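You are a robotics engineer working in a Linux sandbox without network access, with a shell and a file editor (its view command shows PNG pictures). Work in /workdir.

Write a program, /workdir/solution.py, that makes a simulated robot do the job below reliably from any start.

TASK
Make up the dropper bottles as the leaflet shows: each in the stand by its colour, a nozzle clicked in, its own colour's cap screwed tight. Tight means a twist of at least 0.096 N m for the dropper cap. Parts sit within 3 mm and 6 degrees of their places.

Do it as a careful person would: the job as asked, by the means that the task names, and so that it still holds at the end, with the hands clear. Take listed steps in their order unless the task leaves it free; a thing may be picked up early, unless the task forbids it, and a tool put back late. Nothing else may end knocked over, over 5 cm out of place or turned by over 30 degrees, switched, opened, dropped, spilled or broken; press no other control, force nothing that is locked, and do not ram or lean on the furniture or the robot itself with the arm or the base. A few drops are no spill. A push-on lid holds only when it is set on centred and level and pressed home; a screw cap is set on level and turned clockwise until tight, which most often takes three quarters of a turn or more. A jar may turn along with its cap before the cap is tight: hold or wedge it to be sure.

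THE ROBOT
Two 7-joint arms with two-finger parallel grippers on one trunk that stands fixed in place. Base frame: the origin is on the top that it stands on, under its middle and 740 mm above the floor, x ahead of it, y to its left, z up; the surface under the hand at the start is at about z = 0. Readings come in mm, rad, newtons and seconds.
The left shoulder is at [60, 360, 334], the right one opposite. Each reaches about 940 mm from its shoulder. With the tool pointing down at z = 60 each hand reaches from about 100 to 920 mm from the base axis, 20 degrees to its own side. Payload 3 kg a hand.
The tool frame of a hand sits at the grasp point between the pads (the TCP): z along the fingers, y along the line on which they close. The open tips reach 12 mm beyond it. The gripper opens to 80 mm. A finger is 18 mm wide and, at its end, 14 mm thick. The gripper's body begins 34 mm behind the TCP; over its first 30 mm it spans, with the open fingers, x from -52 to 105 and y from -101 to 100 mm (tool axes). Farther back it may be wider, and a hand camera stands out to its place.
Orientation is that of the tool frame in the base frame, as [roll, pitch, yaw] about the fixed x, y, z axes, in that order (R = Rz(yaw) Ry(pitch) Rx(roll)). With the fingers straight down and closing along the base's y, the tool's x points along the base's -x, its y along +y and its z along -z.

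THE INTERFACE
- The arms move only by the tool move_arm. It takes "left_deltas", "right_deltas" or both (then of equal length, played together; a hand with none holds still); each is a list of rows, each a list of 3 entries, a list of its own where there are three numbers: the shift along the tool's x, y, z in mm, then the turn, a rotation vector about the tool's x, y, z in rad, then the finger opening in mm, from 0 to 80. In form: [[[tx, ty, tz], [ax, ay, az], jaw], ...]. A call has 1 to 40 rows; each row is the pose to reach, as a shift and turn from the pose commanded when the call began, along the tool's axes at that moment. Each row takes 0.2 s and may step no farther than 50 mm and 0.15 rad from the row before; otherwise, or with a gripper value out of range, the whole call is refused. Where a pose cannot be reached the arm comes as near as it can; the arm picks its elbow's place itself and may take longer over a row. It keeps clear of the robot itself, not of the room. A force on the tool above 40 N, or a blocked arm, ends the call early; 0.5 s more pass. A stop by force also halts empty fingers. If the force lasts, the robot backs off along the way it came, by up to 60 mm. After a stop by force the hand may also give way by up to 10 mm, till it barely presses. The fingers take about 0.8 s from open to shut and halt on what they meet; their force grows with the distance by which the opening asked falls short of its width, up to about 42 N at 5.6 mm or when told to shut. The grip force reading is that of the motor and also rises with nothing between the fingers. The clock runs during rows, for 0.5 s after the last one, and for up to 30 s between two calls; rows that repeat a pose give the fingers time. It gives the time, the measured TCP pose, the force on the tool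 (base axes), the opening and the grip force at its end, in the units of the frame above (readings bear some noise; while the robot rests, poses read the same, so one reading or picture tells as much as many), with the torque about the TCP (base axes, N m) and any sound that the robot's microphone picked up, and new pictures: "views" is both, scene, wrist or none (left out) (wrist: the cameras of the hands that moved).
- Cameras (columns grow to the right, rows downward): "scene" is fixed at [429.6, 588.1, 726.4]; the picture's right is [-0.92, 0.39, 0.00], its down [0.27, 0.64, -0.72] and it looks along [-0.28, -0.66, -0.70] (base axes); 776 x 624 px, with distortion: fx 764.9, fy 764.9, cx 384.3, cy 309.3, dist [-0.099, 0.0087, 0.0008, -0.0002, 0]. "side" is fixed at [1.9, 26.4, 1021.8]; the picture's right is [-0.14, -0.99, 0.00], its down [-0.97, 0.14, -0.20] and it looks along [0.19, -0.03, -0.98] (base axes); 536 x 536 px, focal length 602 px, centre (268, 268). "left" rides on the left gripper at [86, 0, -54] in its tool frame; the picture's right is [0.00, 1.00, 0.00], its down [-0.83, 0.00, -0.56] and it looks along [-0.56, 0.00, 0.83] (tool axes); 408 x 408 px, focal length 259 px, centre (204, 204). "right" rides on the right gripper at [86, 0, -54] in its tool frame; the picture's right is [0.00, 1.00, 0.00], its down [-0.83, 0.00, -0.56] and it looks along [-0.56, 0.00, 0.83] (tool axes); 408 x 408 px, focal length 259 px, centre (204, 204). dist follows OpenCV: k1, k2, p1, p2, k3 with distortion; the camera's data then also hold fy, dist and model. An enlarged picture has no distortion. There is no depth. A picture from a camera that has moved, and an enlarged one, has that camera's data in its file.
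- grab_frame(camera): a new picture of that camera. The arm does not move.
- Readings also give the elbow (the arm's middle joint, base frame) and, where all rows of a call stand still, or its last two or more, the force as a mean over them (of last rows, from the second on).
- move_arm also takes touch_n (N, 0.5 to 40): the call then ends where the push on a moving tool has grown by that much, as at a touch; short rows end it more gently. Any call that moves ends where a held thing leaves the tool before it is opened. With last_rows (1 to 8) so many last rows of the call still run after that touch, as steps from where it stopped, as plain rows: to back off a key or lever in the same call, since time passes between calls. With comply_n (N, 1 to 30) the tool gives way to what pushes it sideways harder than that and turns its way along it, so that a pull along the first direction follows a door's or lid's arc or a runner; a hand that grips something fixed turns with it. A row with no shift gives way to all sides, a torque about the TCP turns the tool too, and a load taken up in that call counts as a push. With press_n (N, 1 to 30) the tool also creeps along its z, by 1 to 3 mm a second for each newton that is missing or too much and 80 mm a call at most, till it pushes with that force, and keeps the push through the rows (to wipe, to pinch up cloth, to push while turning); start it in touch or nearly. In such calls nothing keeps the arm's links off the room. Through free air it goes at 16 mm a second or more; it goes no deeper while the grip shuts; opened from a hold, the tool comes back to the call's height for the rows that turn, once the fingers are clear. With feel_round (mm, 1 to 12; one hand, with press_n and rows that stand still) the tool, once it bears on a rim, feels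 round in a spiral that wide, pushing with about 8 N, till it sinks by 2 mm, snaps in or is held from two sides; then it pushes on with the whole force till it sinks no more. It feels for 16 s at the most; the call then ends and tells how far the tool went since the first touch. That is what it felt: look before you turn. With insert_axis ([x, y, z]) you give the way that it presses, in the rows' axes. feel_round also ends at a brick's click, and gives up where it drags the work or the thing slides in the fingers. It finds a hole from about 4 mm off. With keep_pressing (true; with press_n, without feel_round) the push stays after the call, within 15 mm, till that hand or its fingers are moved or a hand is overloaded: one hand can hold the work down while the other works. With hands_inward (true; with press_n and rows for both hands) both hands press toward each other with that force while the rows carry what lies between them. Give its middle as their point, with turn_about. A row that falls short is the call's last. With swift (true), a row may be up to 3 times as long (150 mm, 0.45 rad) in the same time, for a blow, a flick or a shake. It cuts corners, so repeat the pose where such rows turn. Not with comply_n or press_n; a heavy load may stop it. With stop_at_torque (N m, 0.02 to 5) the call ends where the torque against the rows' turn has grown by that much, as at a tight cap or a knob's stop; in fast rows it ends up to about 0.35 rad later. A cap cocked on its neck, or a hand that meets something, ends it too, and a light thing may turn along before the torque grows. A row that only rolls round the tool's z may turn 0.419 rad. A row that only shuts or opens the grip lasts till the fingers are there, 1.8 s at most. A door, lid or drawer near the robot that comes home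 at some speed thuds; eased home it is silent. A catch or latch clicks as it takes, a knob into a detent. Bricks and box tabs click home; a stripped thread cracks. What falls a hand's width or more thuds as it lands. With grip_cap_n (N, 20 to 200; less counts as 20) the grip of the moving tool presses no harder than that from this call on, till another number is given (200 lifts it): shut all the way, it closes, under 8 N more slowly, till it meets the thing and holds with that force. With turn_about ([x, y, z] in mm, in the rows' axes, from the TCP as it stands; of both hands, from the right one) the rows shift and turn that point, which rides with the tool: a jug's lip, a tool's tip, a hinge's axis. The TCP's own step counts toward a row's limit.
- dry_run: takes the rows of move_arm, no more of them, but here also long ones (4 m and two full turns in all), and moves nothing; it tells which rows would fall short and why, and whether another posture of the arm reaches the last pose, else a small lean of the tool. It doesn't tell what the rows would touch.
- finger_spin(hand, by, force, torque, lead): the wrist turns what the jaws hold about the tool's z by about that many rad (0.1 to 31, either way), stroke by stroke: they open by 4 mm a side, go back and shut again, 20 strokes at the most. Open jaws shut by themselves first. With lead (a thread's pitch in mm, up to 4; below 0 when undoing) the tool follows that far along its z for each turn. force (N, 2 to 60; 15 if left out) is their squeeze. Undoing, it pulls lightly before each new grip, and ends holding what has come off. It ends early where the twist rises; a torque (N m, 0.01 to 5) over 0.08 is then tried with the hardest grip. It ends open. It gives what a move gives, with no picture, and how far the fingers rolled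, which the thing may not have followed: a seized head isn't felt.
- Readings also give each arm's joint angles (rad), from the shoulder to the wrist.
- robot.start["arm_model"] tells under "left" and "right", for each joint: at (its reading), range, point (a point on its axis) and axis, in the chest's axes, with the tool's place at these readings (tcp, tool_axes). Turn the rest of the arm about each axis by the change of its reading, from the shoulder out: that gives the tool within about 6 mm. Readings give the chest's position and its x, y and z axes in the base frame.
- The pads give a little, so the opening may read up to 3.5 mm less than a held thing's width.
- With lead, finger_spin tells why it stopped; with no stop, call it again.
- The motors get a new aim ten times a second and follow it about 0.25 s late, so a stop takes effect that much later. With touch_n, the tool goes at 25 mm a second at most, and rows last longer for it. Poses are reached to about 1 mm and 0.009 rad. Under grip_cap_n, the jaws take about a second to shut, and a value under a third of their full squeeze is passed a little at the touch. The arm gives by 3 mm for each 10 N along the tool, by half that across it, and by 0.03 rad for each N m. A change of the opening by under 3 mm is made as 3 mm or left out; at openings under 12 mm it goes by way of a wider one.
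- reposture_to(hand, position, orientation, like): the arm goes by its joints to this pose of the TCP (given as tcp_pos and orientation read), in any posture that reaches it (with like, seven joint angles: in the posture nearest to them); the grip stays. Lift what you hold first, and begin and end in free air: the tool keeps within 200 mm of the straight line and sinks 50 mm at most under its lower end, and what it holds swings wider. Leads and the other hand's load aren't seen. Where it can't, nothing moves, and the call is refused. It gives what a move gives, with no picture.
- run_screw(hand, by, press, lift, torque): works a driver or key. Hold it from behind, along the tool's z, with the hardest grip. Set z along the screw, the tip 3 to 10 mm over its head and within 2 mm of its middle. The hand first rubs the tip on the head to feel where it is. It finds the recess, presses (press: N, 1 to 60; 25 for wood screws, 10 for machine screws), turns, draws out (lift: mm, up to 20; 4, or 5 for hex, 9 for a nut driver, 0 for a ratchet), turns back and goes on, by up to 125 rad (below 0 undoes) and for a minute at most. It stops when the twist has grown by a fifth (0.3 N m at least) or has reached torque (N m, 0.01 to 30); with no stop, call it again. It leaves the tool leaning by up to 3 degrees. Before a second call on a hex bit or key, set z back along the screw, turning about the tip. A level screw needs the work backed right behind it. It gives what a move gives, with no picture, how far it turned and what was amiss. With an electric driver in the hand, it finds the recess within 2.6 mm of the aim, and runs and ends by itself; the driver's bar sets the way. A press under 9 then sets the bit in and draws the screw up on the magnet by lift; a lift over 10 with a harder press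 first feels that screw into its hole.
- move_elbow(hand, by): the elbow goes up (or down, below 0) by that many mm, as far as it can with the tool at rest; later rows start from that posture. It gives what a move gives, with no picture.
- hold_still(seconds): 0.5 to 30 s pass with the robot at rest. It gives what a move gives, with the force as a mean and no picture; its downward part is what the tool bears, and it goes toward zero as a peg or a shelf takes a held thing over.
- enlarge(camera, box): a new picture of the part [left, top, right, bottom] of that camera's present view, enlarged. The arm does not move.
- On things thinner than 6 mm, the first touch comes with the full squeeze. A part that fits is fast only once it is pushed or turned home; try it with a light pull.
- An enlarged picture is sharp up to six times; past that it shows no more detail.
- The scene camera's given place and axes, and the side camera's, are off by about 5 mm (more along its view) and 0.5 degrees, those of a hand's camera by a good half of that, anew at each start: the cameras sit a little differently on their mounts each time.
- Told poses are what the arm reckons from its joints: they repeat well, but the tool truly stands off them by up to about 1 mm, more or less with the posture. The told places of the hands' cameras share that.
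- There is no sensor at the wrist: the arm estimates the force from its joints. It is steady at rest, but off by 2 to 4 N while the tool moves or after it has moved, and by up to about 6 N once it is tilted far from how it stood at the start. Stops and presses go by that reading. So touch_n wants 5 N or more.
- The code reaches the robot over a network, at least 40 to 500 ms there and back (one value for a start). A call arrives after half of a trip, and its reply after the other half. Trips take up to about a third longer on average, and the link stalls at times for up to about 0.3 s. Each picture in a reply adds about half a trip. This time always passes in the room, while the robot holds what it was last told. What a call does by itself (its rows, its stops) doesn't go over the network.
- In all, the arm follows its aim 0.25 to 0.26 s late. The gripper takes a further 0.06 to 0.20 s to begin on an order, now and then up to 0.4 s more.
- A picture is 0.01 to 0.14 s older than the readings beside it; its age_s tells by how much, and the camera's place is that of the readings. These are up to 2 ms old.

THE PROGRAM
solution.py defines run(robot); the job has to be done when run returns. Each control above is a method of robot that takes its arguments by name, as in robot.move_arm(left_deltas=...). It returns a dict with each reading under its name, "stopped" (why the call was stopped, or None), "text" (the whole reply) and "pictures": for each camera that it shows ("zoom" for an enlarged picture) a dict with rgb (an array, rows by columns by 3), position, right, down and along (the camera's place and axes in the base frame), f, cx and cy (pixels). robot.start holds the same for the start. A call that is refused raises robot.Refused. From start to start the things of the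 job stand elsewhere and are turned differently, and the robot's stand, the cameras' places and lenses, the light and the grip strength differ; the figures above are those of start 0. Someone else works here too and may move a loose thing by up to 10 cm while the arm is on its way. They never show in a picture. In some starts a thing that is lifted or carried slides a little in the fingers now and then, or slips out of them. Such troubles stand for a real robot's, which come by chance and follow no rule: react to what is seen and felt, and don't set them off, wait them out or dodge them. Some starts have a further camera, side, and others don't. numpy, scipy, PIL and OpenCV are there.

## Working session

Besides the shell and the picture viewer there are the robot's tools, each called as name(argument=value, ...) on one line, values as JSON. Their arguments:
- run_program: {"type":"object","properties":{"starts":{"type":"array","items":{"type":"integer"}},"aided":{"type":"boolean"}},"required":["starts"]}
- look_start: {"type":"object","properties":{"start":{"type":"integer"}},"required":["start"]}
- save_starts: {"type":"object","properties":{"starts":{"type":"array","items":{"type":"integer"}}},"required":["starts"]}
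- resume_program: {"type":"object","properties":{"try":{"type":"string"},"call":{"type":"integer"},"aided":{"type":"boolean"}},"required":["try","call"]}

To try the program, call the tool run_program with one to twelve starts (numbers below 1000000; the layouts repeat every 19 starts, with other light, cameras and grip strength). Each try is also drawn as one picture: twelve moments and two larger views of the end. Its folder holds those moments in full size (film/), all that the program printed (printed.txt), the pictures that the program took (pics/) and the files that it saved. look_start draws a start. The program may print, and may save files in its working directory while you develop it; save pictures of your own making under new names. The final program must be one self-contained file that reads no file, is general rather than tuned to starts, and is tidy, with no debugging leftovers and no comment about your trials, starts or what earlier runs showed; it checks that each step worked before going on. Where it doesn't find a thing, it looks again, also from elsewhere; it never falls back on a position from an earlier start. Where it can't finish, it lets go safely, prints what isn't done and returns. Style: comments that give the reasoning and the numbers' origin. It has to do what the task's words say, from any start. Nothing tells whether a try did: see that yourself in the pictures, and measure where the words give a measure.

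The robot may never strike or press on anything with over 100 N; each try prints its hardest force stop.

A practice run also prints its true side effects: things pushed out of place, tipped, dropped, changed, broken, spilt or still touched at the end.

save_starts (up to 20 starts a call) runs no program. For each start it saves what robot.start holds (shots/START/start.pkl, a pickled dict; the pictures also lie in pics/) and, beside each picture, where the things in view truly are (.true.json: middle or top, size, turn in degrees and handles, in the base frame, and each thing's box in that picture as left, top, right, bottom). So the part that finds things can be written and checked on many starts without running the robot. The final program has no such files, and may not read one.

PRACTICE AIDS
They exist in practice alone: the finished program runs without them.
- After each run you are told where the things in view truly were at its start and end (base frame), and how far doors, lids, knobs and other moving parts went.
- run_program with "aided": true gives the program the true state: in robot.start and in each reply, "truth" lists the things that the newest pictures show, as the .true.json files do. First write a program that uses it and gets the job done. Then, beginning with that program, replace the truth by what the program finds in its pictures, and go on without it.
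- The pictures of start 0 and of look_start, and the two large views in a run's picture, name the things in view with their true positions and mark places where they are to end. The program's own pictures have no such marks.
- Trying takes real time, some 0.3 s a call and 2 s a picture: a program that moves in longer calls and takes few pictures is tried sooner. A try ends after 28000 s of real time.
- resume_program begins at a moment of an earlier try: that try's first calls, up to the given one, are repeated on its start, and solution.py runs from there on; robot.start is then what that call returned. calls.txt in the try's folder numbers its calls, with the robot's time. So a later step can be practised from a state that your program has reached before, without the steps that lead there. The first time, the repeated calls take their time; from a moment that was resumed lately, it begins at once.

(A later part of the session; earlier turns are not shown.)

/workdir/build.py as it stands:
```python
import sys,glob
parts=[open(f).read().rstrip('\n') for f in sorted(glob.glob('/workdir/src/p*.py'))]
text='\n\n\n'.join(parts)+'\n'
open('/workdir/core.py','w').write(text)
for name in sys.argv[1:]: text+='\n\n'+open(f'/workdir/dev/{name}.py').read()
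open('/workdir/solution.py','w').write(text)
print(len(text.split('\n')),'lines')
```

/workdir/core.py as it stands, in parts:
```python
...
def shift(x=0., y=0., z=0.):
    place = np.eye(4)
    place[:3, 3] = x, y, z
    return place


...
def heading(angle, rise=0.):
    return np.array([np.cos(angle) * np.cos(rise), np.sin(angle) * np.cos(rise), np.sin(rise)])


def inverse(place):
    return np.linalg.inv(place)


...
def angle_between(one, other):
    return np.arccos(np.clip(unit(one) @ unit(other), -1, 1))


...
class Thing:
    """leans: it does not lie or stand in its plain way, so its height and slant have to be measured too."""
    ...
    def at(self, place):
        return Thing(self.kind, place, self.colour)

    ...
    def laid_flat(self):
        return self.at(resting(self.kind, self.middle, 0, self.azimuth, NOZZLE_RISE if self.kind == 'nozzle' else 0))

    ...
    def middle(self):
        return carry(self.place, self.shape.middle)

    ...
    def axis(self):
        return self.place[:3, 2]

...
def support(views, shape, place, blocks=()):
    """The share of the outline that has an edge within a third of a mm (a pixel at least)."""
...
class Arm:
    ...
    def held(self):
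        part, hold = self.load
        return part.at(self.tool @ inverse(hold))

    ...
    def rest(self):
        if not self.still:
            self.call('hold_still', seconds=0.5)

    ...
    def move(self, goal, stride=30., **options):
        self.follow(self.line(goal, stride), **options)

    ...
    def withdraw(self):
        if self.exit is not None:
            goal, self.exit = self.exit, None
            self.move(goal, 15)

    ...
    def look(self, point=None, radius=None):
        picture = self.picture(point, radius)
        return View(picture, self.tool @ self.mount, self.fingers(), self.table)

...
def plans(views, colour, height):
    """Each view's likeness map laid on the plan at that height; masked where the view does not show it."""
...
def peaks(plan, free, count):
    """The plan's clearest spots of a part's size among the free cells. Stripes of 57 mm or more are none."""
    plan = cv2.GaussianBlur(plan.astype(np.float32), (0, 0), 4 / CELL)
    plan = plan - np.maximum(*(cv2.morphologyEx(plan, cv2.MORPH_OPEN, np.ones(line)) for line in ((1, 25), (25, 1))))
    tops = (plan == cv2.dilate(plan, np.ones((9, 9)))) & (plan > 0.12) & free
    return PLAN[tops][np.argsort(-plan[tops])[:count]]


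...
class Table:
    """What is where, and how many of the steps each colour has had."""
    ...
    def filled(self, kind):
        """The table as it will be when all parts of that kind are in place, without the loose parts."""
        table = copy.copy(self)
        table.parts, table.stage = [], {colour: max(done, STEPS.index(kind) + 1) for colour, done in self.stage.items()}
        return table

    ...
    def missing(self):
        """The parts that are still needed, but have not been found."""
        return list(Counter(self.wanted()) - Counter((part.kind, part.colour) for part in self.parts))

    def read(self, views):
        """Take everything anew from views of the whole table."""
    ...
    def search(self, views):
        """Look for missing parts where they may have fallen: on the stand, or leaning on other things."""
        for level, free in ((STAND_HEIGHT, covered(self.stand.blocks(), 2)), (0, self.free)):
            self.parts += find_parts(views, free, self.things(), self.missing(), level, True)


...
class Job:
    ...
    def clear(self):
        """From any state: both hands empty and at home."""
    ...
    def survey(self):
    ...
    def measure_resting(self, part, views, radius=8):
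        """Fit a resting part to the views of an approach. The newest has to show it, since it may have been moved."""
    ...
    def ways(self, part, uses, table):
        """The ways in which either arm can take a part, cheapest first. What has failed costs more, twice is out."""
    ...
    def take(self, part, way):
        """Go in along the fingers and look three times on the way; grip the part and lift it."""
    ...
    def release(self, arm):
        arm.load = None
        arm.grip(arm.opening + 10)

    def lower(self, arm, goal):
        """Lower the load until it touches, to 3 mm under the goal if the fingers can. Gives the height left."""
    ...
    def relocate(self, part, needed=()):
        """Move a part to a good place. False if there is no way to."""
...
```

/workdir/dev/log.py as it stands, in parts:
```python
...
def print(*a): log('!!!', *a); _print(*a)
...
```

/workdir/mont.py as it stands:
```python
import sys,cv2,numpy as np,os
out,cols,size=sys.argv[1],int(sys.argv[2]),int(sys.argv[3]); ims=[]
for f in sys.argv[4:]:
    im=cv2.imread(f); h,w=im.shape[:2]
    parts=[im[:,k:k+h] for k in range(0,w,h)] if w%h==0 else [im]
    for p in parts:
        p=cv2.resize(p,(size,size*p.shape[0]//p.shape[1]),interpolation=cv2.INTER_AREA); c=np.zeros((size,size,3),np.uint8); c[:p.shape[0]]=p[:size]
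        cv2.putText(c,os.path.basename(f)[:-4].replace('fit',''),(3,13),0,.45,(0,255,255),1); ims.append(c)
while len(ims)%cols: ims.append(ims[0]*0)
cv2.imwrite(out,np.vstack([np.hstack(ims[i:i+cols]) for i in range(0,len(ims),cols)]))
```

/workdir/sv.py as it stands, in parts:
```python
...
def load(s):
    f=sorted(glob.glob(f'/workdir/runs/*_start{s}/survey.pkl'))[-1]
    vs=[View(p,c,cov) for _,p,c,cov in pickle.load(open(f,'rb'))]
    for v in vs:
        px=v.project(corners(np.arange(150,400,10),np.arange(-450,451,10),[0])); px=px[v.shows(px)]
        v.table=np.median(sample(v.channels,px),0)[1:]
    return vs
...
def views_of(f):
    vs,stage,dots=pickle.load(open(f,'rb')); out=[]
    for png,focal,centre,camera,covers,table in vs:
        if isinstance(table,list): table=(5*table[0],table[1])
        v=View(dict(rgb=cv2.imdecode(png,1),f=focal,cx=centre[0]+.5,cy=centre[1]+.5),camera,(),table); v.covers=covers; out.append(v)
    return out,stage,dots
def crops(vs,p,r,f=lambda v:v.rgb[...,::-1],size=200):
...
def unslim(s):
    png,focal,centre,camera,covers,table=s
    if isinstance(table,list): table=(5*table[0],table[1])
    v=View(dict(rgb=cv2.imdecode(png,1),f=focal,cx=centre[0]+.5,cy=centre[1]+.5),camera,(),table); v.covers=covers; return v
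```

run_program(starts=[48,42,44])

```text
start 48: the program ran to its end; ended at 3074 s after 2406 calls; force stops 0; side effects: none; picture: runs/046_start48/film.png
truly, at the start (base frame, mm): bottle stand middle [356.0, 26.0, 13.0], turned -106.0 degrees; paint bottle middle [271.0, 301.0, 39.0], turned 19.0 degrees; paint bottle middle [270.0, 212.0, 39.0], turned -111.0 degrees; paint bottle middle [213.0, 81.0, 39.0], turned 143.0 degrees; dropper nozzle middle [124.0, -143.0, 6.0], turned -149.0 degrees; dropper cap middle [245.0, -280.0, 13.0], turned -18.0 degrees; dropper nozzle middle [372.0, -265.0, 6.0], turned -121.0 degrees; dropper cap middle [373.0, -328.0, 13.0], turned -51.0 degrees; dropper nozzle middle [437.0, -164.0, 6.0], turned 49.0 degrees; dropper cap middle [206.0, -139.0, 13.0], turned -156.0 degrees; dropper leaflet middle [608.0, -111.0, 133.0], turned -91.0 degrees; paint pot middle [630.0, -470.0, 44.0], turned -93.0 degrees; nozzle holder middle [330.0, -175.0, 8.0], turned -90.0 degrees; paint pot middle [580.0, -560.0, 44.0], turned -66.0 degrees; box lid middle [595.0, 460.0, 147.0], turned -90.0 degrees
truly, at the end (base frame, mm): bottle stand middle [356.0, 26.0, 13.0], turned -106.0 degrees; paint bottle middle [383.0, 85.0, 43.0], turned -16.0 degrees; paint bottle middle [365.0, 23.0, 43.0], turned 74.0 degrees; paint bottle middle [347.0, -38.0, 43.0], turned 164.0 degrees; dropper nozzle middle [412.0, 40.0, 6.0], turned -50.0 degrees; dropper cap middle [245.0, -280.0, 13.0], turned -18.0 degrees; dropper nozzle middle [372.0, -265.0, 6.0], turned -121.0 degrees; dropper cap middle [373.0, -328.0, 13.0], turned -51.0 degrees; dropper nozzle middle [460.0, 201.0, 6.0], turned -173.0 degrees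; dropper cap middle [206.0, -139.0, 13.0], turned -156.0 degrees
the nozzle slipped out of the left hand; looking again
the nozzle slipped out of the right hand; looking again
parts hidden; looking again
the nozzle cannot be taken as planned; planning anew
the nozzle slipped out of the left hand; looking again
the red bottle slipped out of the right hand; looking again
the red bottle cannot be taken as planned; planning anew
the nozzle cannot be taken as planned; planning anew
there is no way to take the red bottle; looking again
the red bottle cannot be taken as planned; planning anew
the red bottle is no longer where it was; looking again
the nozzle cannot be taken as planned; planning anew
the red bottle is no longer where it was; looking again
the nozzle cannot be taken as planned; planning anew
the red bottle cannot be taken as planned; planning anew
the red bottle is no longer where it was; looking again
the nozzle cannot be taken as planned; planning anew
the red bottle cannot be taken as planned; planning anew
the red bottle cannot be taken as planned; planning anew
the red bottle cannot be taken as planned; planning anew
the red bottle cannot be taken as planned; looking again
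the red bottle is no longer where it was; looking again
the red bottle cannot be taken as planned; planning anew
the red bottle is no longer where it was; looking again
the red bottle is no longer where it was; looking again
the red bottle cannot be taken as planned; planning anew
the red bottle is no longer where it was; looking again
the red bottle is no longer where it was; looking again
Not done: red bottle, red nozzle, red cap, yellow nozzle, yellow cap, blue nozzle, blue cap

start 42: the program ran to its end; ended at 1068 s after 940 calls; force stops 0; side effects: none; picture: runs/046_start42/film.png
truly, at the start (base frame, mm): bottle stand middle [305.0, 58.0, 13.0], turned -19.0 degrees; paint bottle middle [145.0, 209.0, 39.0], turned -179.0 degrees; paint bottle middle [375.0, 171.0, 39.0], turned 7.0 degrees; paint bottle middle [245.0, 205.0, 39.0], turned -113.0 degrees; dropper nozzle middle [199.0, -96.0, 13.0], turned -147.0 degrees; dropper cap middle [386.0, -271.0, 13.0], turned -54.0 degrees; dropper nozzle middle [244.0, -180.0, 6.0], turned -2.0 degrees; dropper cap middle [85.0, -122.0, 13.0], turned 138.0 degrees; dropper nozzle middle [410.0, -191.0, 6.0], turned -61.0 degrees; dropper cap middle [301.0, -230.0, 13.0], turned -138.0 degrees; dropper leaflet middle [536.0, 71.0, 133.0], turned -90.0 degrees; box lid middle [545.0, 510.0, 147.0], turned -90.0 degrees; paint pot middle [580.0, -420.0, 44.0], turned -93.0 degrees; storage box middle [545.0, 510.0, 76.0], turned -90.0 degrees; paint pot middle [530.0, -510.0, 44.0], turned -66.0 degrees
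truly, at the end (base frame, mm): bottle stand middle [305.0, 58.0, 13.0], turned -19.0 degrees; paint bottle middle [248.0, 89.0, 43.0], turned 161.0 degrees; paint bottle middle [308.0, 68.0, 43.0], turned -19.0 degrees; paint bottle middle [369.0, 46.0, 43.0], turned 71.0 degrees; dropper nozzle middle [308.0, 68.0, 92.0], turned 176.0 degrees; dropper cap middle [386.0, -271.0, 13.0], turned -54.0 degrees; dropper nozzle middle [248.0, 89.0, 92.0], turned 176.0 degrees; dropper cap middle [67.0, -31.0, 13.0], turned -157.0 degrees; dropper nozzle middle [369.0, 45.0, 92.0], turned 56.0 degrees; dropper cap middle [301.0, -230.0, 13.0], turned -138.0 degrees; nozzle holder middle [277.0, -106.0, 8.0], turned -93.0 degrees; dropper leaflet middle [536.0, 71.0, 133.0], turned -90.0 degrees
the yellow cap is no longer where it was; looking again
parts hidden; looking again
stopped after nozzles

start 44: the program ran to its end; ended at 929 s after 662 calls; force stops 0; side effects: none; picture: runs/046_start44/film.png
truly, at the start (base frame, mm): bottle stand middle [257.0, 11.0, 13.0], turned -154.0 degrees; paint bottle middle [90.0, 156.0, 39.0], turned -97.0 degrees; paint bottle middle [446.0, 189.0, 39.0], turned -82.0 degrees; paint bottle middle [287.0, 207.0, 39.0], turned 149.0 degrees; dropper nozzle middle [417.0, 10.0, 6.0], turned 158.0 degrees; dropper cap middle [488.0, -328.0, 13.0], turned 4.0 degrees; dropper nozzle middle [456.0, -127.0, 6.0], turned -50.0 degrees; dropper cap middle [206.0, -234.0, 13.0], turned 48.0 degrees; dropper nozzle middle [476.0, -268.0, 6.0], turned -62.0 degrees; dropper cap middle [378.0, -305.0, 13.0], turned -96.0 degrees; box lid middle [595.0, 460.0, 147.0], turned -90.0 degrees; storage box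 middle [595.0, 460.0, 76.0], turned -90.0 degrees; paint pot middle [630.0, -470.0, 44.0], turned -93.0 degrees; dropper leaflet middle [609.0, 6.0, 133.0], turned -88.0 degrees; paint pot middle [580.0, -560.0, 44.0], turned -66.0 degrees; nozzle holder middle [330.0, -175.0, 8.0], turned -90.0 degrees
truly, at the end (base frame, mm): bottle stand middle [258.0, 11.0, 13.0], turned -154.0 degrees; paint bottle middle [320.0, 31.0, 43.0], turned -154.0 degrees; paint bottle middle [262.0, 2.0, 43.0], turned -64.0 degrees; paint bottle middle [204.0, -26.0, 43.0], turned -154.0 degrees; dropper nozzle middle [204.0, -27.0, 92.0], turned 147.0 degrees; dropper cap middle [462.0, -359.0, 13.0], turned 49.0 degrees; dropper nozzle middle [320.0, 31.0, 93.0], turned -154.0 degrees; dropper cap middle [206.0, -234.0, 13.0], turned 48.0 degrees; dropper nozzle middle [262.0, 1.0, 92.0], turned 117.0 degrees; dropper cap middle [378.0, -305.0, 13.0], turned -96.0 degrees; nozzle holder middle [330.0, -175.0, 8.0], turned -90.0 degrees; dropper leaflet middle [609.0, 6.0, 133.0], turned -88.0 degrees
parts hidden; looking again
stopped after nozzles
```

```bash
cd /workdir; for s in 42 44; do echo "#### $s"; grep -E "^(LAY|CANNOT|lay|TAKE|PUT_DOWN|!!!|   table|SURVEY|RESUME)" runs/046_start$s/log.txt | cut -c1-250 | sed -E 's/ +/ /g'; done
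```

```text
#### 42
SURVEY t=6 real=4 ()
 table ('red', 'yellow', 'blue') [304.48 58.31] ['red cap [ 386. -271. 12.] ', 'nozzle [ 409. -191. 6.] ', 'blue cap [ 301. -230. 13.] ', 'nozzle [ 244. -179. 6.] ', 'yellow cap [ 85. -122. 13.] ', 'blue bottle [245. 206. 38.] ', 're
 table ('red', 'yellow', 'blue') [304.38 58.36] ['nozzle [ 409. -191. 6.] ', 'red cap [ 386. -271. 12.] ', 'blue cap [ 301. -230. 13.] ', 'nozzle [ 244. -179. 6.] ', 'yellow cap [ 85. -122. 13.] ', 'blue bottle [245. 206. 38.] ', 're
 table searched ['nozzle [ 409. -191. 6.] [ 0.93 -0.26 -0.27] ', 'red cap [ 386. -271. 12.] [-0.58 0.81 -0. ] ', 'blue cap [ 301. -230. 13.] [0.74 0.67 0. ] ', 'nozzle [ 244. -179. 6.] [ 0.65 -0.71 -0.27] ', 'yellow cap [ 85. -122. 
TAKE t=78 real=138 yellow cap at [ 85.04 -121.68 12.89] axis [ 0.75 -0.66 -0. ] leans=False left move open=38 cost=0.7
!!! the yellow cap is no longer where it was; looking again
SURVEY t=126 real=163 ()
 table ('red', 'yellow', 'blue') [304.49 58.02] ['nozzle [ 409. -191. 6.] ', 'blue cap [ 301. -230. 13.] ', 'red cap [ 386. -271. 12.] ', 'nozzle [ 244. -179. 6.] ', 'blue bottle [245. 206. 38.] ', 'red bottle [145. 209. 38.] ', 'yello
 table ('red', 'yellow', 'blue') [304.39 58.22] ['nozzle [ 409. -191. 6.] ', 'red cap [ 386. -271. 12.] ', 'blue cap [ 301. -230. 13.] ', 'nozzle [ 244. -179. 6.] ', 'blue bottle [245. 206. 38.] ', 'nozzle [199. -96. 12.] L', 'red bott
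 table searched ['nozzle [ 409. -191. 6.] [ 0.93 -0.26 -0.27] ', 'red cap [ 386. -271. 12.] [-0.58 0.81 -0. ] ', 'blue cap [ 301. -230. 13.] [0.74 0.67 0. ] ', 'nozzle [ 244. -179. 6.] [ 0.65 -0.71 -0.27] ', 'blue bottle [245. 206. 38
 table searched ['nozzle [ 409. -191. 6.] [ 0.93 -0.26 -0.27] ', 'red cap [ 386. -271. 12.] [-0.58 0.81 -0. ] ', 'blue cap [ 301. -230. 13.] [0.74 0.67 0. ] ', 'nozzle [ 244. -179. 6.] [ 0.65 -0.71 -0.27] ', 'blue bottle [245. 206. 38
 table searched ['nozzle [ 409. -191. 6.] [ 0.93 -0.26 -0.27] ', 'red cap [ 386. -271. 12.] [-0.58 0.81 -0. ] ', 'blue cap [ 301. -230. 13.] [0.74 0.67 0. ] ', 'nozzle [ 244. -179. 6.] [ 0.65 -0.71 -0.27] ', 'blue bottle [245. 206. 38
 table searched ['nozzle [ 409. -191. 6.] [ 0.93 -0.26 -0.27] ', 'red cap [ 386. -271. 12.] [-0.58 0.81 -0. ] ', 'blue cap [ 301. -230. 13.] [0.74 0.67 0. ] ', 'nozzle [ 244. -179. 6.] [ 0.65 -0.71 -0.27] ', 'blue bottle [245. 206. 38
 table searched ['nozzle [ 409. -191. 6.] [ 0.93 -0.26 -0.27] ', 'red cap [ 386. -271. 12.] [-0.58 0.81 -0. ] ', 'blue cap [ 301. -230. 13.] [0.74 0.67 0. ] ', 'nozzle [ 244. -179. 6.] [ 0.65 -0.71 -0.27] ', 'blue bottle [245. 206. 38
 table searched ['nozzle [ 409. -191. 6.] [ 0.93 -0.26 -0.27] ', 'red cap [ 386. -271. 12.] [-0.58 0.81 -0. ] ', 'blue cap [ 301. -230. 13.] [0.74 0.67 0. ] ', 'nozzle [ 244. -179. 6.] [ 0.65 -0.71 -0.27] ', 'blue bottle [245. 206. 38
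TAKE t=232 real=296 nozzle at [198.83 -96.02 11.53] axis [ 0.89 -0.13 0.44] leans=True left move open=29 cost=0.3
PUT_DOWN t=262 real=316 left
TAKE t=279 real=335 blue bottle at [244.86 205.61 38.1 ] axis [ 0. -0. 1.] leans=False right fit open=46 cost=0.3
TAKE t=354 real=401 yellow bottle at [373.98 170.76 38.7 ] axis [-0. 0. 1.] leans=False right fit open=46 cost=1.1
TAKE t=406 real=445 red bottle at [145.3 208.78 38.39] axis [0. 0. 1.] leans=False right fit open=46 cost=1.4
LAY nozzle [359.24 95.6 0. ] 45
TAKE t=458 real=491 nozzle at [ 409.39 -190.91 6.03] axis [ 0.93 -0.26 -0.27] leans=False left move open=29 cost=1.3
CANNOT LAY red cap
CANNOT LAY nozzle
!!! parts hidden; looking again
SURVEY t=512 real=534 ()
 table ('red', 'yellow', 'blue') [304.69 58.16] ['nozzle [ 350. -357. 6.] ', 'red cap [ 386. -271. 12.] ', 'blue cap [ 301. -230. 13.] ', 'nozzle [ 244. -180. 6.] ', 'nozzle [369. 106. 6.] ', 'yellow cap [ 67. -31. 13.] '] missing []
TAKE t=541 real=579 red bottle at [247.03 87.38 42.85] axis [0. 0. 1.] leans=False right fit open=46 cost=0.3
PUT_DOWN t=588 real=611 right
TAKE t=618 real=649 nozzle at [368.59 105.89 5.88] axis [ 0.5 -0.82 -0.27] leans=False right move open=29 cost=5.8
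PUT_DOWN t=656 real=676 right
TAKE t=672 real=695 red bottle at [ 459.36 -359.67 38.94] axis [-0. 0. 1.] leans=False right fit open=46 cost=1.0
TAKE t=741 real=767 nozzle at [ 244.02 -179.63 6.2 ] axis [ 0.65 -0.71 -0.27] leans=False left give open=24 cost=0.3
TAKE t=850 real=874 nozzle at [297.96 238.7 6.81] axis [-0.96 0.04 -0.26] leans=False right give open=24 cost=0.3
TAKE t=956 real=979 nozzle at [ 350.11 -356.88 6.39] axis [ 0.93 -0.26 -0.27] leans=False left give open=24 cost=1.9
!!! stopped after nozzles
#### 44
SURVEY t=8 real=5 ()
 table ('red', 'yellow', 'blue') [258.11 11.14] ['red cap [ 490. -329. 12.] ', 'blue cap [ 379. -306. 13.] ', 'nozzle [ 478. -268. 6.] ', 'nozzle [417. 11. 6.] ', 'nozzle [ 457. -127. 6.] ', 'red bottle [ 91. 155. 39.] ', 'blue bottl
TAKE t=64 real=73 red cap at [ 490.02 -328.66 12.44] axis [-1. -0.06 -0. ] leans=False right move open=38 cost=0.4
PUT_DOWN t=115 real=103 right
TAKE t=134 real=128 red bottle at [ 91.35 155.5 38.78] axis [-0. -0. 1.] leans=False right fit open=46 cost=0.3
TAKE t=197 real=185 yellow bottle at [445.8 188.61 38.38] axis [-0. 0. 1.] leans=False right fit open=46 cost=0.3
TAKE t=272 real=256 blue bottle at [288.32 207.05 38.7 ] axis [-0.01 -0. 1. ] leans=False right fit open=46 cost=0.3
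LAY nozzle [243.29 -54.09 0. ] 45
TAKE t=348 real=321 nozzle at [ 477.62 -267.82 5.72] axis [ 0.89 -0.37 -0.26] leans=False left move open=29 cost=1.0
CANNOT LAY blue cap
CANNOT LAY nozzle
!!! parts hidden; looking again
SURVEY t=420 real=373 ()
 table ('red', 'yellow', 'blue') [257.35 10.7 ] ['blue cap [ 379. -305. 13.] ', 'red cap [ 463. -360. 12.] ', 'nozzle [ 457. -127. 5.] ', 'nozzle [417. 10. 6.] ', 'yellow cap [ 206. -234. 13.] ', 'nozzle [311. -34. 6.] '] missing []
TAKE t=466 real=420 nozzle at [311.16 -34.42 5.93] axis [-0.75 0.61 -0.27] leans=False left move open=29 cost=2.0
PUT_DOWN t=504 real=442 left
TAKE t=521 real=458 nozzle at [ 456.6 -127.23 5.46] axis [ 0.96 -0.07 -0.27] leans=False left give open=24 cost=0.2
TAKE t=654 real=576 nozzle at [339.77 240.39 6.26] axis [-0.73 0.62 -0.27] leans=False right give open=24 cost=0.3
TAKE t=787 real=712 nozzle at [416.5 10.39 6.02] axis [-0.38 0.89 -0.27] leans=False right give open=24 cost=1.2
!!! stopped after nozzles
```

```bash
cd /workdir && grep -E "^(LAY|CANNOT|lay|TAKE|PUT_DOWN|!!!|   table|RESUME)" runs/046_start48/log.txt | cut -c1-290 | sed -E 's/ +/ /g' | sed -n '5,52p'; ls runs/046_start4*/side*.png | wc -l
```

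```text
 table ('red', 'yellow', 'blue') [357.11 25.76] ['nozzle [447. 143. 6.] ', 'red cap [ 246. -281. 12.] ', 'nozzle [ 373. -266. 6.] ', 'blue cap [ 207. -139. 12.] ', 'red bottle [271. 300. 38.] ', 'blue bottle [213. 81. 39.] ', 'nozzle [ 125. -143. 6.] ', 'yellow cap [ 375.
TAKE t=129 real=146 nozzle at [446.71 143.33 5.79] axis [-0.78 0.57 -0.27] leans=False right give open=24 cost=1.2
PUT_DOWN t=174 real=176 right
!!! the nozzle slipped out of the right hand; looking again
 table ('red', 'yellow', 'blue') [356.8 25.67] ['red cap [ 246. -281. 12.] ', 'red bottle [271. 300. 38.] ', 'nozzle [429. 169. 6.] ', 'blue cap [ 207. -139. 12.] ', 'nozzle [ 125. -143. 6.] ', 'nozzle [ 373. -266. 6.] ', 'yellow cap [ 375. -329. 12.] ', 'blue bottle [21
TAKE t=214 real=231 nozzle at [429.3 168.51 5.92] axis [ 0.96 0.03 -0.27] leans=False right give open=24 cost=0.3
PUT_DOWN t=252 real=254 right
TAKE t=265 real=273 red bottle at [270.63 300.39 38.47] axis [-0. -0. 1.] leans=False right fit open=46 cost=0.3
TAKE t=325 real=328 yellow bottle at [269.75 212.33 38.45] axis [-0.01 -0. 1. ] leans=False right fit open=46 cost=0.3
TAKE t=380 real=380 blue bottle at [212.86 80.74 38.81] axis [-0. 0. 1.] leans=False right fit open=46 cost=0.3
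LAY nozzle [396.4 -26.03 0. ] 45
TAKE t=447 real=443 nozzle at [ 125.3 -143.26 5.92] axis [-0.95 0.15 -0.26] leans=False left move open=29 cost=0.3
CANNOT LAY red cap
CANNOT LAY nozzle
!!! parts hidden; looking again
 table ('red', 'yellow', 'blue') [357.41 25.52] ['red cap [ 246. -281. 13.] ', 'blue cap [ 207. -140. 12.] ', 'nozzle [ 373. -266. 6.] ', 'yellow cap [ 374. -330. 13.] ', 'nozzle [460. 201. 6.] '] missing [('nozzle', None)]
 table ('red', 'yellow', 'blue') [357.44 25.49] ['nozzle [ 373. -266. 6.] ', 'red cap [ 246. -281. 13.] ', 'nozzle [460. 201. 6.] ', 'blue cap [ 207. -140. 12.] ', 'yellow cap [ 374. -330. 13.] '] missing [('nozzle', None)]
 table searched ['nozzle [ 373. -266. 6.] [-0.94 -0.21 -0.27] ', 'red cap [ 246. -281. 13.] [-0.95 0.32 0. ] ', 'nozzle [460. 201. 6.] [ 0.66 0.7 -0.27] ', 'blue cap [ 207. -140. 12.] [ 0.91 0.41 -0. ] ', 'yellow cap [ 374. -330. 13.] [-0.64 0.77 -0. ] '] missing [('n
 table searched ['nozzle [ 373. -266. 6.] [-0.94 -0.21 -0.27] ', 'red cap [ 246. -281. 13.] [-0.95 0.32 0. ] ', 'nozzle [460. 201. 6.] [ 0.66 0.7 -0.27] ', 'blue cap [ 207. -140. 12.] [ 0.91 0.41 -0. ] ', 'yellow cap [ 374. -330. 13.] [-0.64 0.77 -0. ] ', 'nozzle [414
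TAKE t=602 real=615 nozzle at [413.76 30.05 15.97] axis [ 0.25 0.92 -0.31] leans=True left move open=45 cost=6.5
!!! the nozzle cannot be taken as planned; planning anew
TAKE t=630 real=643 yellow bottle at [364.83 23.36 42.85] axis [0. 0. 1.] leans=False right fit open=46 cost=1.4
PUT_DOWN t=670 real=670 right
TAKE t=697 real=705 nozzle at [411.38 32.21 6.3 ] axis [ 0.28 0.92 -0.27] leans=False left move open=45 cost=8.4
!!! the nozzle slipped out of the left hand; looking again
 table ('red', 'yellow', 'blue') [356.81 25.74] ['blue cap [ 207. -140. 12.] ', 'red cap [ 246. -281. 13.] ', 'nozzle [ 373. -266. 6.] ', 'nozzle [460. 201. 6.] ', 'yellow cap [ 374. -330. 13.] ', 'yellow bottle [339. 280. 39.] '] missing [('nozzle', None)]
 table ('red', 'yellow', 'blue') [356.8 25.79] ['nozzle [ 373. -266. 6.] ', 'nozzle [460. 201. 6.] ', 'red cap [ 246. -281. 13.] ', 'yellow bottle [339. 280. 39.] ', 'yellow cap [ 374. -330. 13.] ', 'blue cap [ 207. -140. 12.] '] missing [('nozzle', None)]
 table searched ['nozzle [ 373. -266. 6.] [-0.94 -0.21 -0.27] ', 'nozzle [460. 201. 6.] [ 0.66 0.7 -0.27] ', 'red cap [ 246. -281. 13.] [-0.95 0.32 0. ] ', 'yellow bottle [339. 280. 39.] [ 0.01 -0. 1. ] ', 'yellow cap [ 374. -330. 13.] [-0.64 0.77 -0. ] ', 'blue cap 
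 table searched ['nozzle [ 373. -266. 6.] [-0.94 -0.21 -0.27] ', 'nozzle [460. 201. 6.] [ 0.66 0.7 -0.27] ', 'red cap [ 246. -281. 13.] [-0.95 0.32 0. ] ', 'yellow bottle [339. 280. 39.] [ 0.01 -0. 1. ] ', 'yellow cap [ 374. -330. 13.] [-0.64 0.77 -0. ] ', 'blue cap 
TAKE t=848 real=890 red bottle at [382.69 85. 42.85] axis [0. 0. 1.] leans=False right fit open=46 cost=0.3
!!! the red bottle slipped out of the right hand; looking again
 table ('red', 'yellow', 'blue') [356.91 25.87] ['red cap [ 246. -281. 13.] ', 'nozzle [ 373. -266. 6.] ', 'blue cap [ 207. -140. 12.] ', 'yellow bottle [339. 280. 39.] ', 'yellow cap [ 374. -330. 13.] ', 'nozzle [460. 201. 6.] '] missing [('bottle', 'red'), ('nozzle', None)
 table ('red', 'yellow', 'blue') [356.82 25.69] ['nozzle [ 373. -266. 6.] ', 'nozzle [460. 201. 6.] ', 'red cap [ 246. -281. 13.] ', 'yellow bottle [339. 280. 39.] ', 'yellow cap [ 374. -330. 13.] ', 'blue cap [ 207. -140. 12.] '] missing [('bottle', 'red'), ('nozzle', None)
 table searched ['nozzle [ 373. -266. 6.] [-0.94 -0.21 -0.27] ', 'nozzle [460. 201. 6.] [ 0.66 0.7 -0.27] ', 'red cap [ 246. -281. 13.] [-0.95 0.32 0. ] ', 'yellow bottle [339. 280. 39.] [ 0.01 -0. 1. ] ', 'yellow cap [ 374. -330. 13.] [-0.64 0.77 -0. ] ', 'blue cap 
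 table searched ['nozzle [ 373. -266. 6.] [-0.94 -0.21 -0.27] ', 'nozzle [460. 201. 6.] [ 0.66 0.7 -0.27] ', 'red cap [ 246. -281. 13.] [-0.95 0.32 0. ] ', 'yellow bottle [339. 280. 39.] [ 0.01 -0. 1. ] ', 'yellow cap [ 374. -330. 13.] [-0.64 0.77 -0. ] ', 'blue cap 
 table searched ['nozzle [ 373. -266. 6.] [-0.94 -0.21 -0.27] ', 'nozzle [460. 201. 6.] [ 0.66 0.7 -0.27] ', 'red cap [ 246. -281. 13.] [-0.95 0.32 0. ] ', 'yellow bottle [339. 280. 39.] [ 0.01 -0. 1. ] ', 'yellow cap [ 374. -330. 13.] [-0.64 0.77 -0. ] ', 'blue cap 
 table searched ['nozzle [ 373. -266. 6.] [-0.94 -0.21 -0.27] ', 'nozzle [460. 201. 6.] [ 0.66 0.7 -0.27] ', 'red cap [ 246. -281. 13.] [-0.95 0.32 0. ] ', 'yellow bottle [339. 280. 39.] [ 0.01 -0. 1. ] ', 'yellow cap [ 374. -330. 13.] [-0.64 0.77 -0. ] ', 'blue cap 
 table searched ['nozzle [ 373. -266. 6.] [-0.94 -0.21 -0.27] ', 'nozzle [460. 201. 6.] [ 0.66 0.7 -0.27] ', 'red cap [ 246. -281. 13.] [-0.95 0.32 0. ] ', 'yellow bottle [339. 280. 39.] [ 0.01 -0. 1. ] ', 'yellow cap [ 374. -330. 13.] [-0.64 0.77 -0. ] ', 'blue cap 
TAKE t=1038 real=1118 red bottle at [384.07 93.52 64.87] axis [-0. 0. 1.] leans=False right fit open=46 cost=0.3
!!! the red bottle cannot be taken as planned; planning anew
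TAKE t=1071 real=1148 blue bottle at [348.18 -38.28 42.85] axis [0. 0. 1.] leans=False left fit open=46 cost=0.3
PUT_DOWN t=1114 real=1175 left
TAKE t=1135 real=1201 nozzle at [414.23 37.97 15.48] axis [ 0.09 0.95 -0.31] leans=True right move open=45 cost=9.9
!!! the nozzle cannot be taken as planned; planning anew
TAKE t=1156 real=1222 yellow bottle at [339.01 279.6 38.84] axis [ 0.01 -0. 1. ] leans=False right fit open=46 cost=0.3
TAKE t=1220 real=1282 blue bottle at [219.68 40.28 38.99] axis [-0. 0. 1.] leans=False right fit open=46 cost=0.3
!!! there is no way to take the red bottle; looking again
 table ('red', 'yellow', 'blue') [356.85 25.64] ['red cap [ 246. -281. 13.] ', 'nozzle [ 373. -266. 6.] ', 'blue cap [ 207. -140. 12.] ', 'nozzle [460. 201. 6.] ', 'yellow cap [ 374. -330. 13.] '] missing [('bottle', 'red'), ('nozzle', None)]
48
```

```bash
cd /workdir && ls runs/046_start48/side*.png | head -12 | tr '\n' ' '; python mont.py /tmp/m.png 4 320 $(ls runs/046_start48/side*.png | head -7) $(ls runs/046_start42/side*.png | head -1); grep -n -A42 "TAKE t=697" runs/046_start48/log.txt | cut -c1-200 | sed -E 's/ +/ /g' | grep -v reposture | head -34
```

```text
runs/046_start48/side02.png runs/046_start48/side04.png runs/046_start48/side06.png runs/046_start48/side07.png runs/046_start48/side08.png runs/046_start48/side09.png runs/046_start48/side11.png runs/046_start48/side12.png runs/046_start48/side13.png runs/046_start48/side14.png runs/046_start48/side16.png runs/046_start48/side17.png 326:TAKE t=697 real=705 nozzle at [411.38 32.21 6.3 ] axis [ 0.28 0.92 -0.27] leans=False left move open=45 cost=8.4
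329- 708.8 l move_arm 1 {'grip_cap_n': 200} p=[457.1, 18.7, 97.0] F=[-0.9, 0.7, 0.8] Mz=0.21 w=45.5 
330- measure_fixtures stand #41 match=0.90 fits=1 d=[-0.31 0.09 0. ] w=[0. 0. 0.] at=[356.69 26.72 0. ]
331- 711.1 l move_arm 1 {'touch_n': 10.0} p=[456.7, 17.6, 97.0] F=[-1.2, 0.7, 0.6] Mz=0.28 w=45.5 
332- measure_resting nozzle #42 match=0.99 fits=1 d=[-0.07 0.11 0.08] w=[-0. -0. -0.] at=[408.68 23.55 8.91]
333- 715.5 l move_arm 3 {'touch_n': 10.0} p=[438.4, 23.5, 56.1] F=[0.5, 0.3, 0.7] Mz=0.27 w=45.5 
334- measure_resting nozzle #43 match=0.99 fits=1 d=[ 0. -0.05 0.16] w=[-0. -0. 0.] at=[408.68 23.5 9.07]
335- 719.0 l move_arm 2 {'touch_n': 10.0} p=[425.9, 27.5, 29.8] F=[-0.9, 0.3, 0.8] Mz=0.31 w=45.5 
336- measure_resting nozzle #44 match=0.97 fits=1 d=[-0.01 0. -0.01] w=[ 0. -0. -0.] at=[408.67 23.51 9.06]
337- 721.7 l move_arm 1 {'touch_n': 10.0} p=[423.4, 27.3, 24.8] F=[-0.5, -0.5, 0.3] Mz=0.2 w=45.5 
338- 723.7 l move_arm 1 p=[424.0, 28.4, 25.1] F=[-0.3, -0.2, 0.2] Mz=0.22 w=45.5 
339- 725.7 l move_arm 1 p=[423.7, 28.0, 25.1] F=[-0.5, -0.2, 0.4] Mz=0.23 w=45.5 
340- 727.9 l move_arm 1 {'touch_n': 10.0} p=[419.5, 29.6, 16.3] F=[0.8, -0.5, 0.3] Mz=0.18 w=45.5 
341- 729.8 l move_arm 1 p=[419.4, 29.6, 16.4] F=[0.9, -0.7, -0.1] Mz=0.22 w=45.5 
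342- 731.8 l move_arm 1 p=[419.4, 29.2, 15.2] F=[0.1, -0.6, 0.1] Mz=0.21 w=45.5 
343- 733.8 l move_arm 1 p=[419.5, 29.5, 16.3] F=[-0.2, -0.7, -0.4] Mz=0.13 w=45.5 
344- 737.4 l move_arm 1 {'grip_cap_n': 20.0} p=[420.3, 28.2, 18.4] F=[0.1, -2.9, 4.1] Mz=0.19 w=17.8 
345- close left nozzle w=17.8 
346- 740.9 l move_arm 1 {'grip_cap_n': 200} p=[418.2, 29.8, 41.9] F=[-0.8, -0.6, -0.7] Mz=0.3 w=28.1 
347- X left move_arm the nozzle slipped out of the left hand
348-!!! the nozzle slipped out of the left hand; looking again
349-CLEAR t=742 real=735 ()
350- 743.5 l move_arm 4 p=[438.6, 23.4, 87.3] F=[0.4, -0.3, -0.2] Mz=0.12 w=28.1 
352-SURVEY t=746 real=737 ()
354- 749.0 l move_arm 1 {'grip_cap_n': 200} p=[350.0, 360.0, 399.6] F=[0.3, 1.0, -0.2] Mz=0.26 w=79.9 
356- 755.2 l move_arm 1 {'grip_cap_n': 200} p=[350.4, 80.1, 399.5] F=[-0.2, -0.2, -0.8] Mz=0.24 w=79.9 
359- 763.6 r move_arm 1 {'grip_cap_n': 200} p=[350.4, -359.8, 400.1] F=[0.5, 1.5, 0.4] Mz=0.19 w=79.9 
361- 769.8 r move_arm 1 {'grip_cap_n': 200} p=[350.1, -79.8, 399.6] F=[0.1, -0.3, 1.0] Mz=0.11 w=79.9 
363- table ('red', 'yellow', 'blue') [356.81 25.74] ['blue cap [ 207. -140. 12.] ', 'red cap [ 246. -281. 13.] ', 'nozzle [ 373. -266. 6.] ', 'nozzle [460. 201. 6.] ', 'yellow cap [ 374. -
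365- 786.8 l move_arm 1 {'grip_cap_n': 200} p=[399.9, 239.7, 399.6] F=[-0.2, -0.7, -0.6] Mz=0.29 w=79.9 
367- 793.1 l move_arm 1 {'grip_cap_n': 200} p=[270.2, -30.1, 339.9] F=[0.2, 0.4, -0.1] Mz=0.19 w=79.9 
```

View /tmp/m.png

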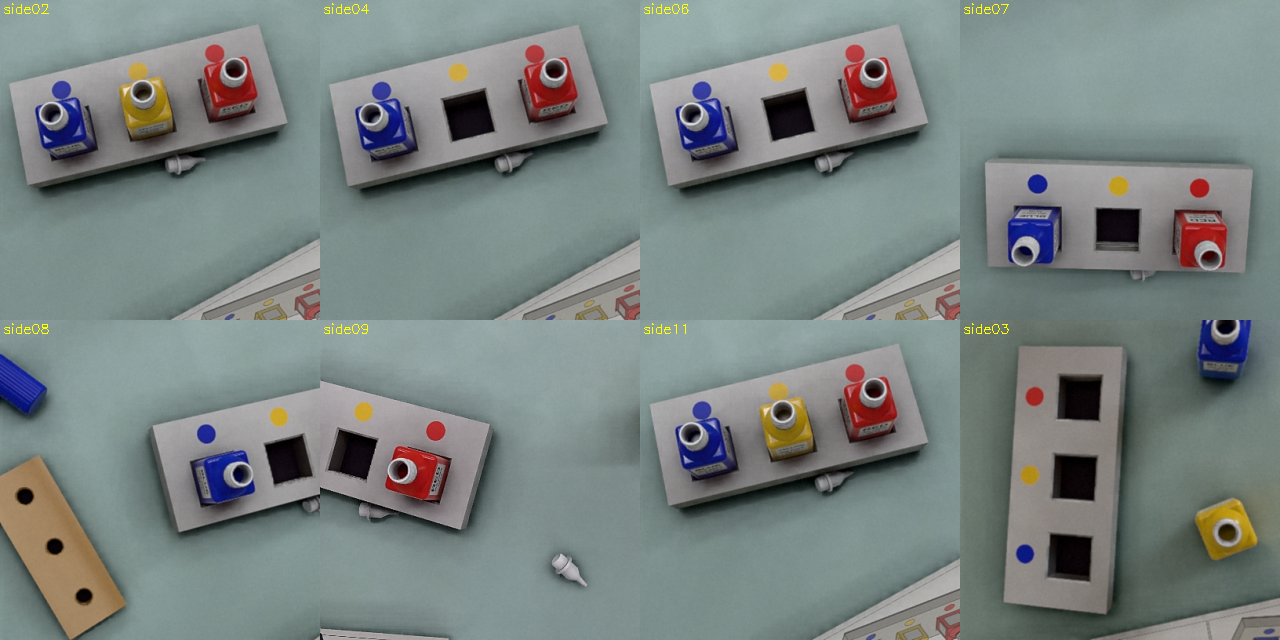

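```bash
cd /workdir && cat > /tmp/d1.py <<'E'
from sv import *
import core
def table(f):
    s=pickle.load(open(f,'rb')); T=Table(); T.stand=Thing('stand',s['stand']); T.stage=dict(s['stage']); T.dots=s['dots']; T.free=s['free']; T.parts=[Thing(*p) for p in s['parts']]; return T
for n in ('02','04','11'):
    v=unslim(pickle.load(open(f'runs/046_start48/side{n}.pkl','rb'))); T=table(f'runs/046_start48/state{n}.pkl')
    _s=core.score
    def sc(views,thing,blocks):
        r=_s(views,thing,blocks)
        if r>.5 and thing.kind=='nozzle': print('   ',round(r,2),'sup',round(support(views,thing.shape,thing.place,blocks),2),thing.middle,thing.axis,thing.leans)
        return r
    core.score=sc
    print(n,T.missing()); k=len(T.parts); T.search([v]); print('  ->',[(str(p),p.middle,p.leans) for p in T.parts[k:]])
    core.score=_s
# the cap near the mast
for n in (3,4,5):
    vs,stage,dots=views_of(f'runs/046_start42/survey{n}.pkl'); T=Table(); T.stage=stage; T.dots=dots; T.read(vs)
    print(n,len(vs),T.missing(), 'free',T.free[int(67/3),int((660-31)/3)])
    pl=plans(vs,'any',14).min(0).filled(0)*plans(vs,'yellow',14).mean(0).filled(0); print(peaks(pl,T.free,4))
    if n==4: cv2.imwrite('/tmp/m.png',crops(vs,(67,-31,13),70,size=160))
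E
PYTHONPATH=.:$PYTHONPATH python /tmp/d1.py
cat > dev/pinch.py <<'E'
def run(robot):
    job = Job(robot); job.clear(); job.survey(); T = job.table
    part = min((p for p in T.parts if p.kind == 'nozzle' and p.axis[2] < 0.5), key=lambda p: np.linalg.norm(p.middle[:2] - (350, -250)))
    _mg = moving_grasps
    job.relocate(part); part = T.parts[-1]
    for skew, lean in PLAN_:
        def mg(part, skew=skew, lean=lean):
            for g in _mg(part):
                tool = part.place @ g[1]; s = np.degrees(np.arcsin(min(1, abs(tool[:3, 1] @ heading(part.azimuth))))); l = angle_between(tool[:3, 2], -Z)
                if abs(s - skew) < 3 and abs(l - lean) < 0.02: yield g
        globals()['moving_grasps'] = mg
        try:
            job.failures.clear(); ways = job.ways(part, ['move'], T)
            if not ways: print('no way', skew, lean); continue
            way = ways[0]; arm = way.arm; tool = part.place @ way.grasp.hold
            info = f'skew {skew} lean {lean} toward tip {tool[:3, 2] @ heading(part.azimuth):.2f} width {way.grasp.width:.1f}'
            job.take(part, way); w = arm.opening
            arm.move(shift(z=60) @ arm.tool); arm.rest(); arm.move(shift(z=-70) @ arm.tool); arm.rest()
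            print('HELD', info, w, arm.opening)
            globals()['moving_grasps'] = _mg
            part, hold = arm.load; job.lower(arm, shift(z=-arm.held.lowest) @ arm.tool); job.release(arm); arm.exit = arm.tool @ shift(z=-90); place = arm.tool @ inverse(hold); arm.withdraw()
            part = part.at(place).laid_flat(); T.parts.append(part); job.measure_resting(part, [arm.look(part.middle, 50)], 25)
        except Trouble as e:
            print('FAILED', info, e); globals()['moving_grasps'] = _mg; spot = part.middle; job.clear(); job.survey()
            part = min((p for p in T.parts if p.kind == 'nozzle'), key=lambda p: np.linalg.norm(p.middle - spot))
PLAN_ = [(s, l) for l in (0.45, 0, 0.8) for s in (30, 45, 60, 75, 90)] + [(45, .3), (60, .3), (45, .6), (52.5, .6)]
E
python build.py log pinch
```

```text
02 [('nozzle', None)]
    0.87 sup 0.99 [413.74  30.1   15.9 ] [ 0.25  0.92 -0.32] True
    0.87 sup 0.99 [413.76  30.05  15.97] [ 0.25  0.92 -0.31] True
  -> [('nozzle', array([413.76,  30.05,  15.97]), True)]
04 [('nozzle', None)]
    0.59 sup 0.57 [411.48  27.34  13.88] [-0.4  -0.69 -0.6 ] True
    0.53 sup 0.47 [411.79  27.51  13.43] [-0.22 -0.8  -0.56] True
    0.55 sup 0.49 [411.03  27.8   11.44] [-0.26 -0.96  0.12] True
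    0.52 sup 0.45 [410.3   29.28  11.49] [-0.38 -0.91  0.14] True
    0.56 sup 0.51 [411.97  27.76  15.42] [-0.22 -0.79  0.57] True
    0.55 sup 0.51 [411.78  27.65  14.09] [-0.1  -0.95  0.31] True
    0.63 sup 0.65 [411.26  38.65   6.22] [-0.04  0.96 -0.27] False
    0.77 sup 0.78 [412.59  39.07   6.24] [ 0.09  0.96 -0.27] False
    0.56 sup 0.55 [411.48  29.71  16.5 ] [-0. -0.  1.] False
    0.83 sup 0.93 [413.55  38.18  13.93] [ 0.09  0.96 -0.28] True
    0.58 sup 0.55 [411.36  27.31  13.31] [-0.4  -0.69 -0.61] True
    0.77 sup 0.82 [413.41  38.24  12.36] [0.19 0.88 0.44] True
    0.62 sup 0.59 [412.27  38.34  11.9 ] [0.07 0.94 0.33] True
    0.77 sup 0.82 [413.81  37.85  15.18] [0.19 0.86 0.48] True
    0.53 sup 0.46 [411.53  28.78  14.26] [-0.22 -0.84  0.49] True
  -> [('nozzle', array([413.55,  38.18,  13.93]), True)]
11 [('bottle', 'red')]
  -> []
3 4 [('nozzle', None)] free False
[[  69.  -36.    0.]
 [ 369.  186.    0.]
 [ 276. -105.    0.]
 [ 228. -102.    0.]]
4 8 [('cap', 'yellow')] free False
[[ 384.  180.    0.]
 [ 231. -105.    0.]
 [ 324. -108.    0.]
 [ 279. -108.    0.]]
5 4 [] free False
[[  69.  -36.    0.]
 [ 231. -102.    0.]
 [ 324. -105.    0.]
 [ 276. -105.    0.]]
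2284 lines
```

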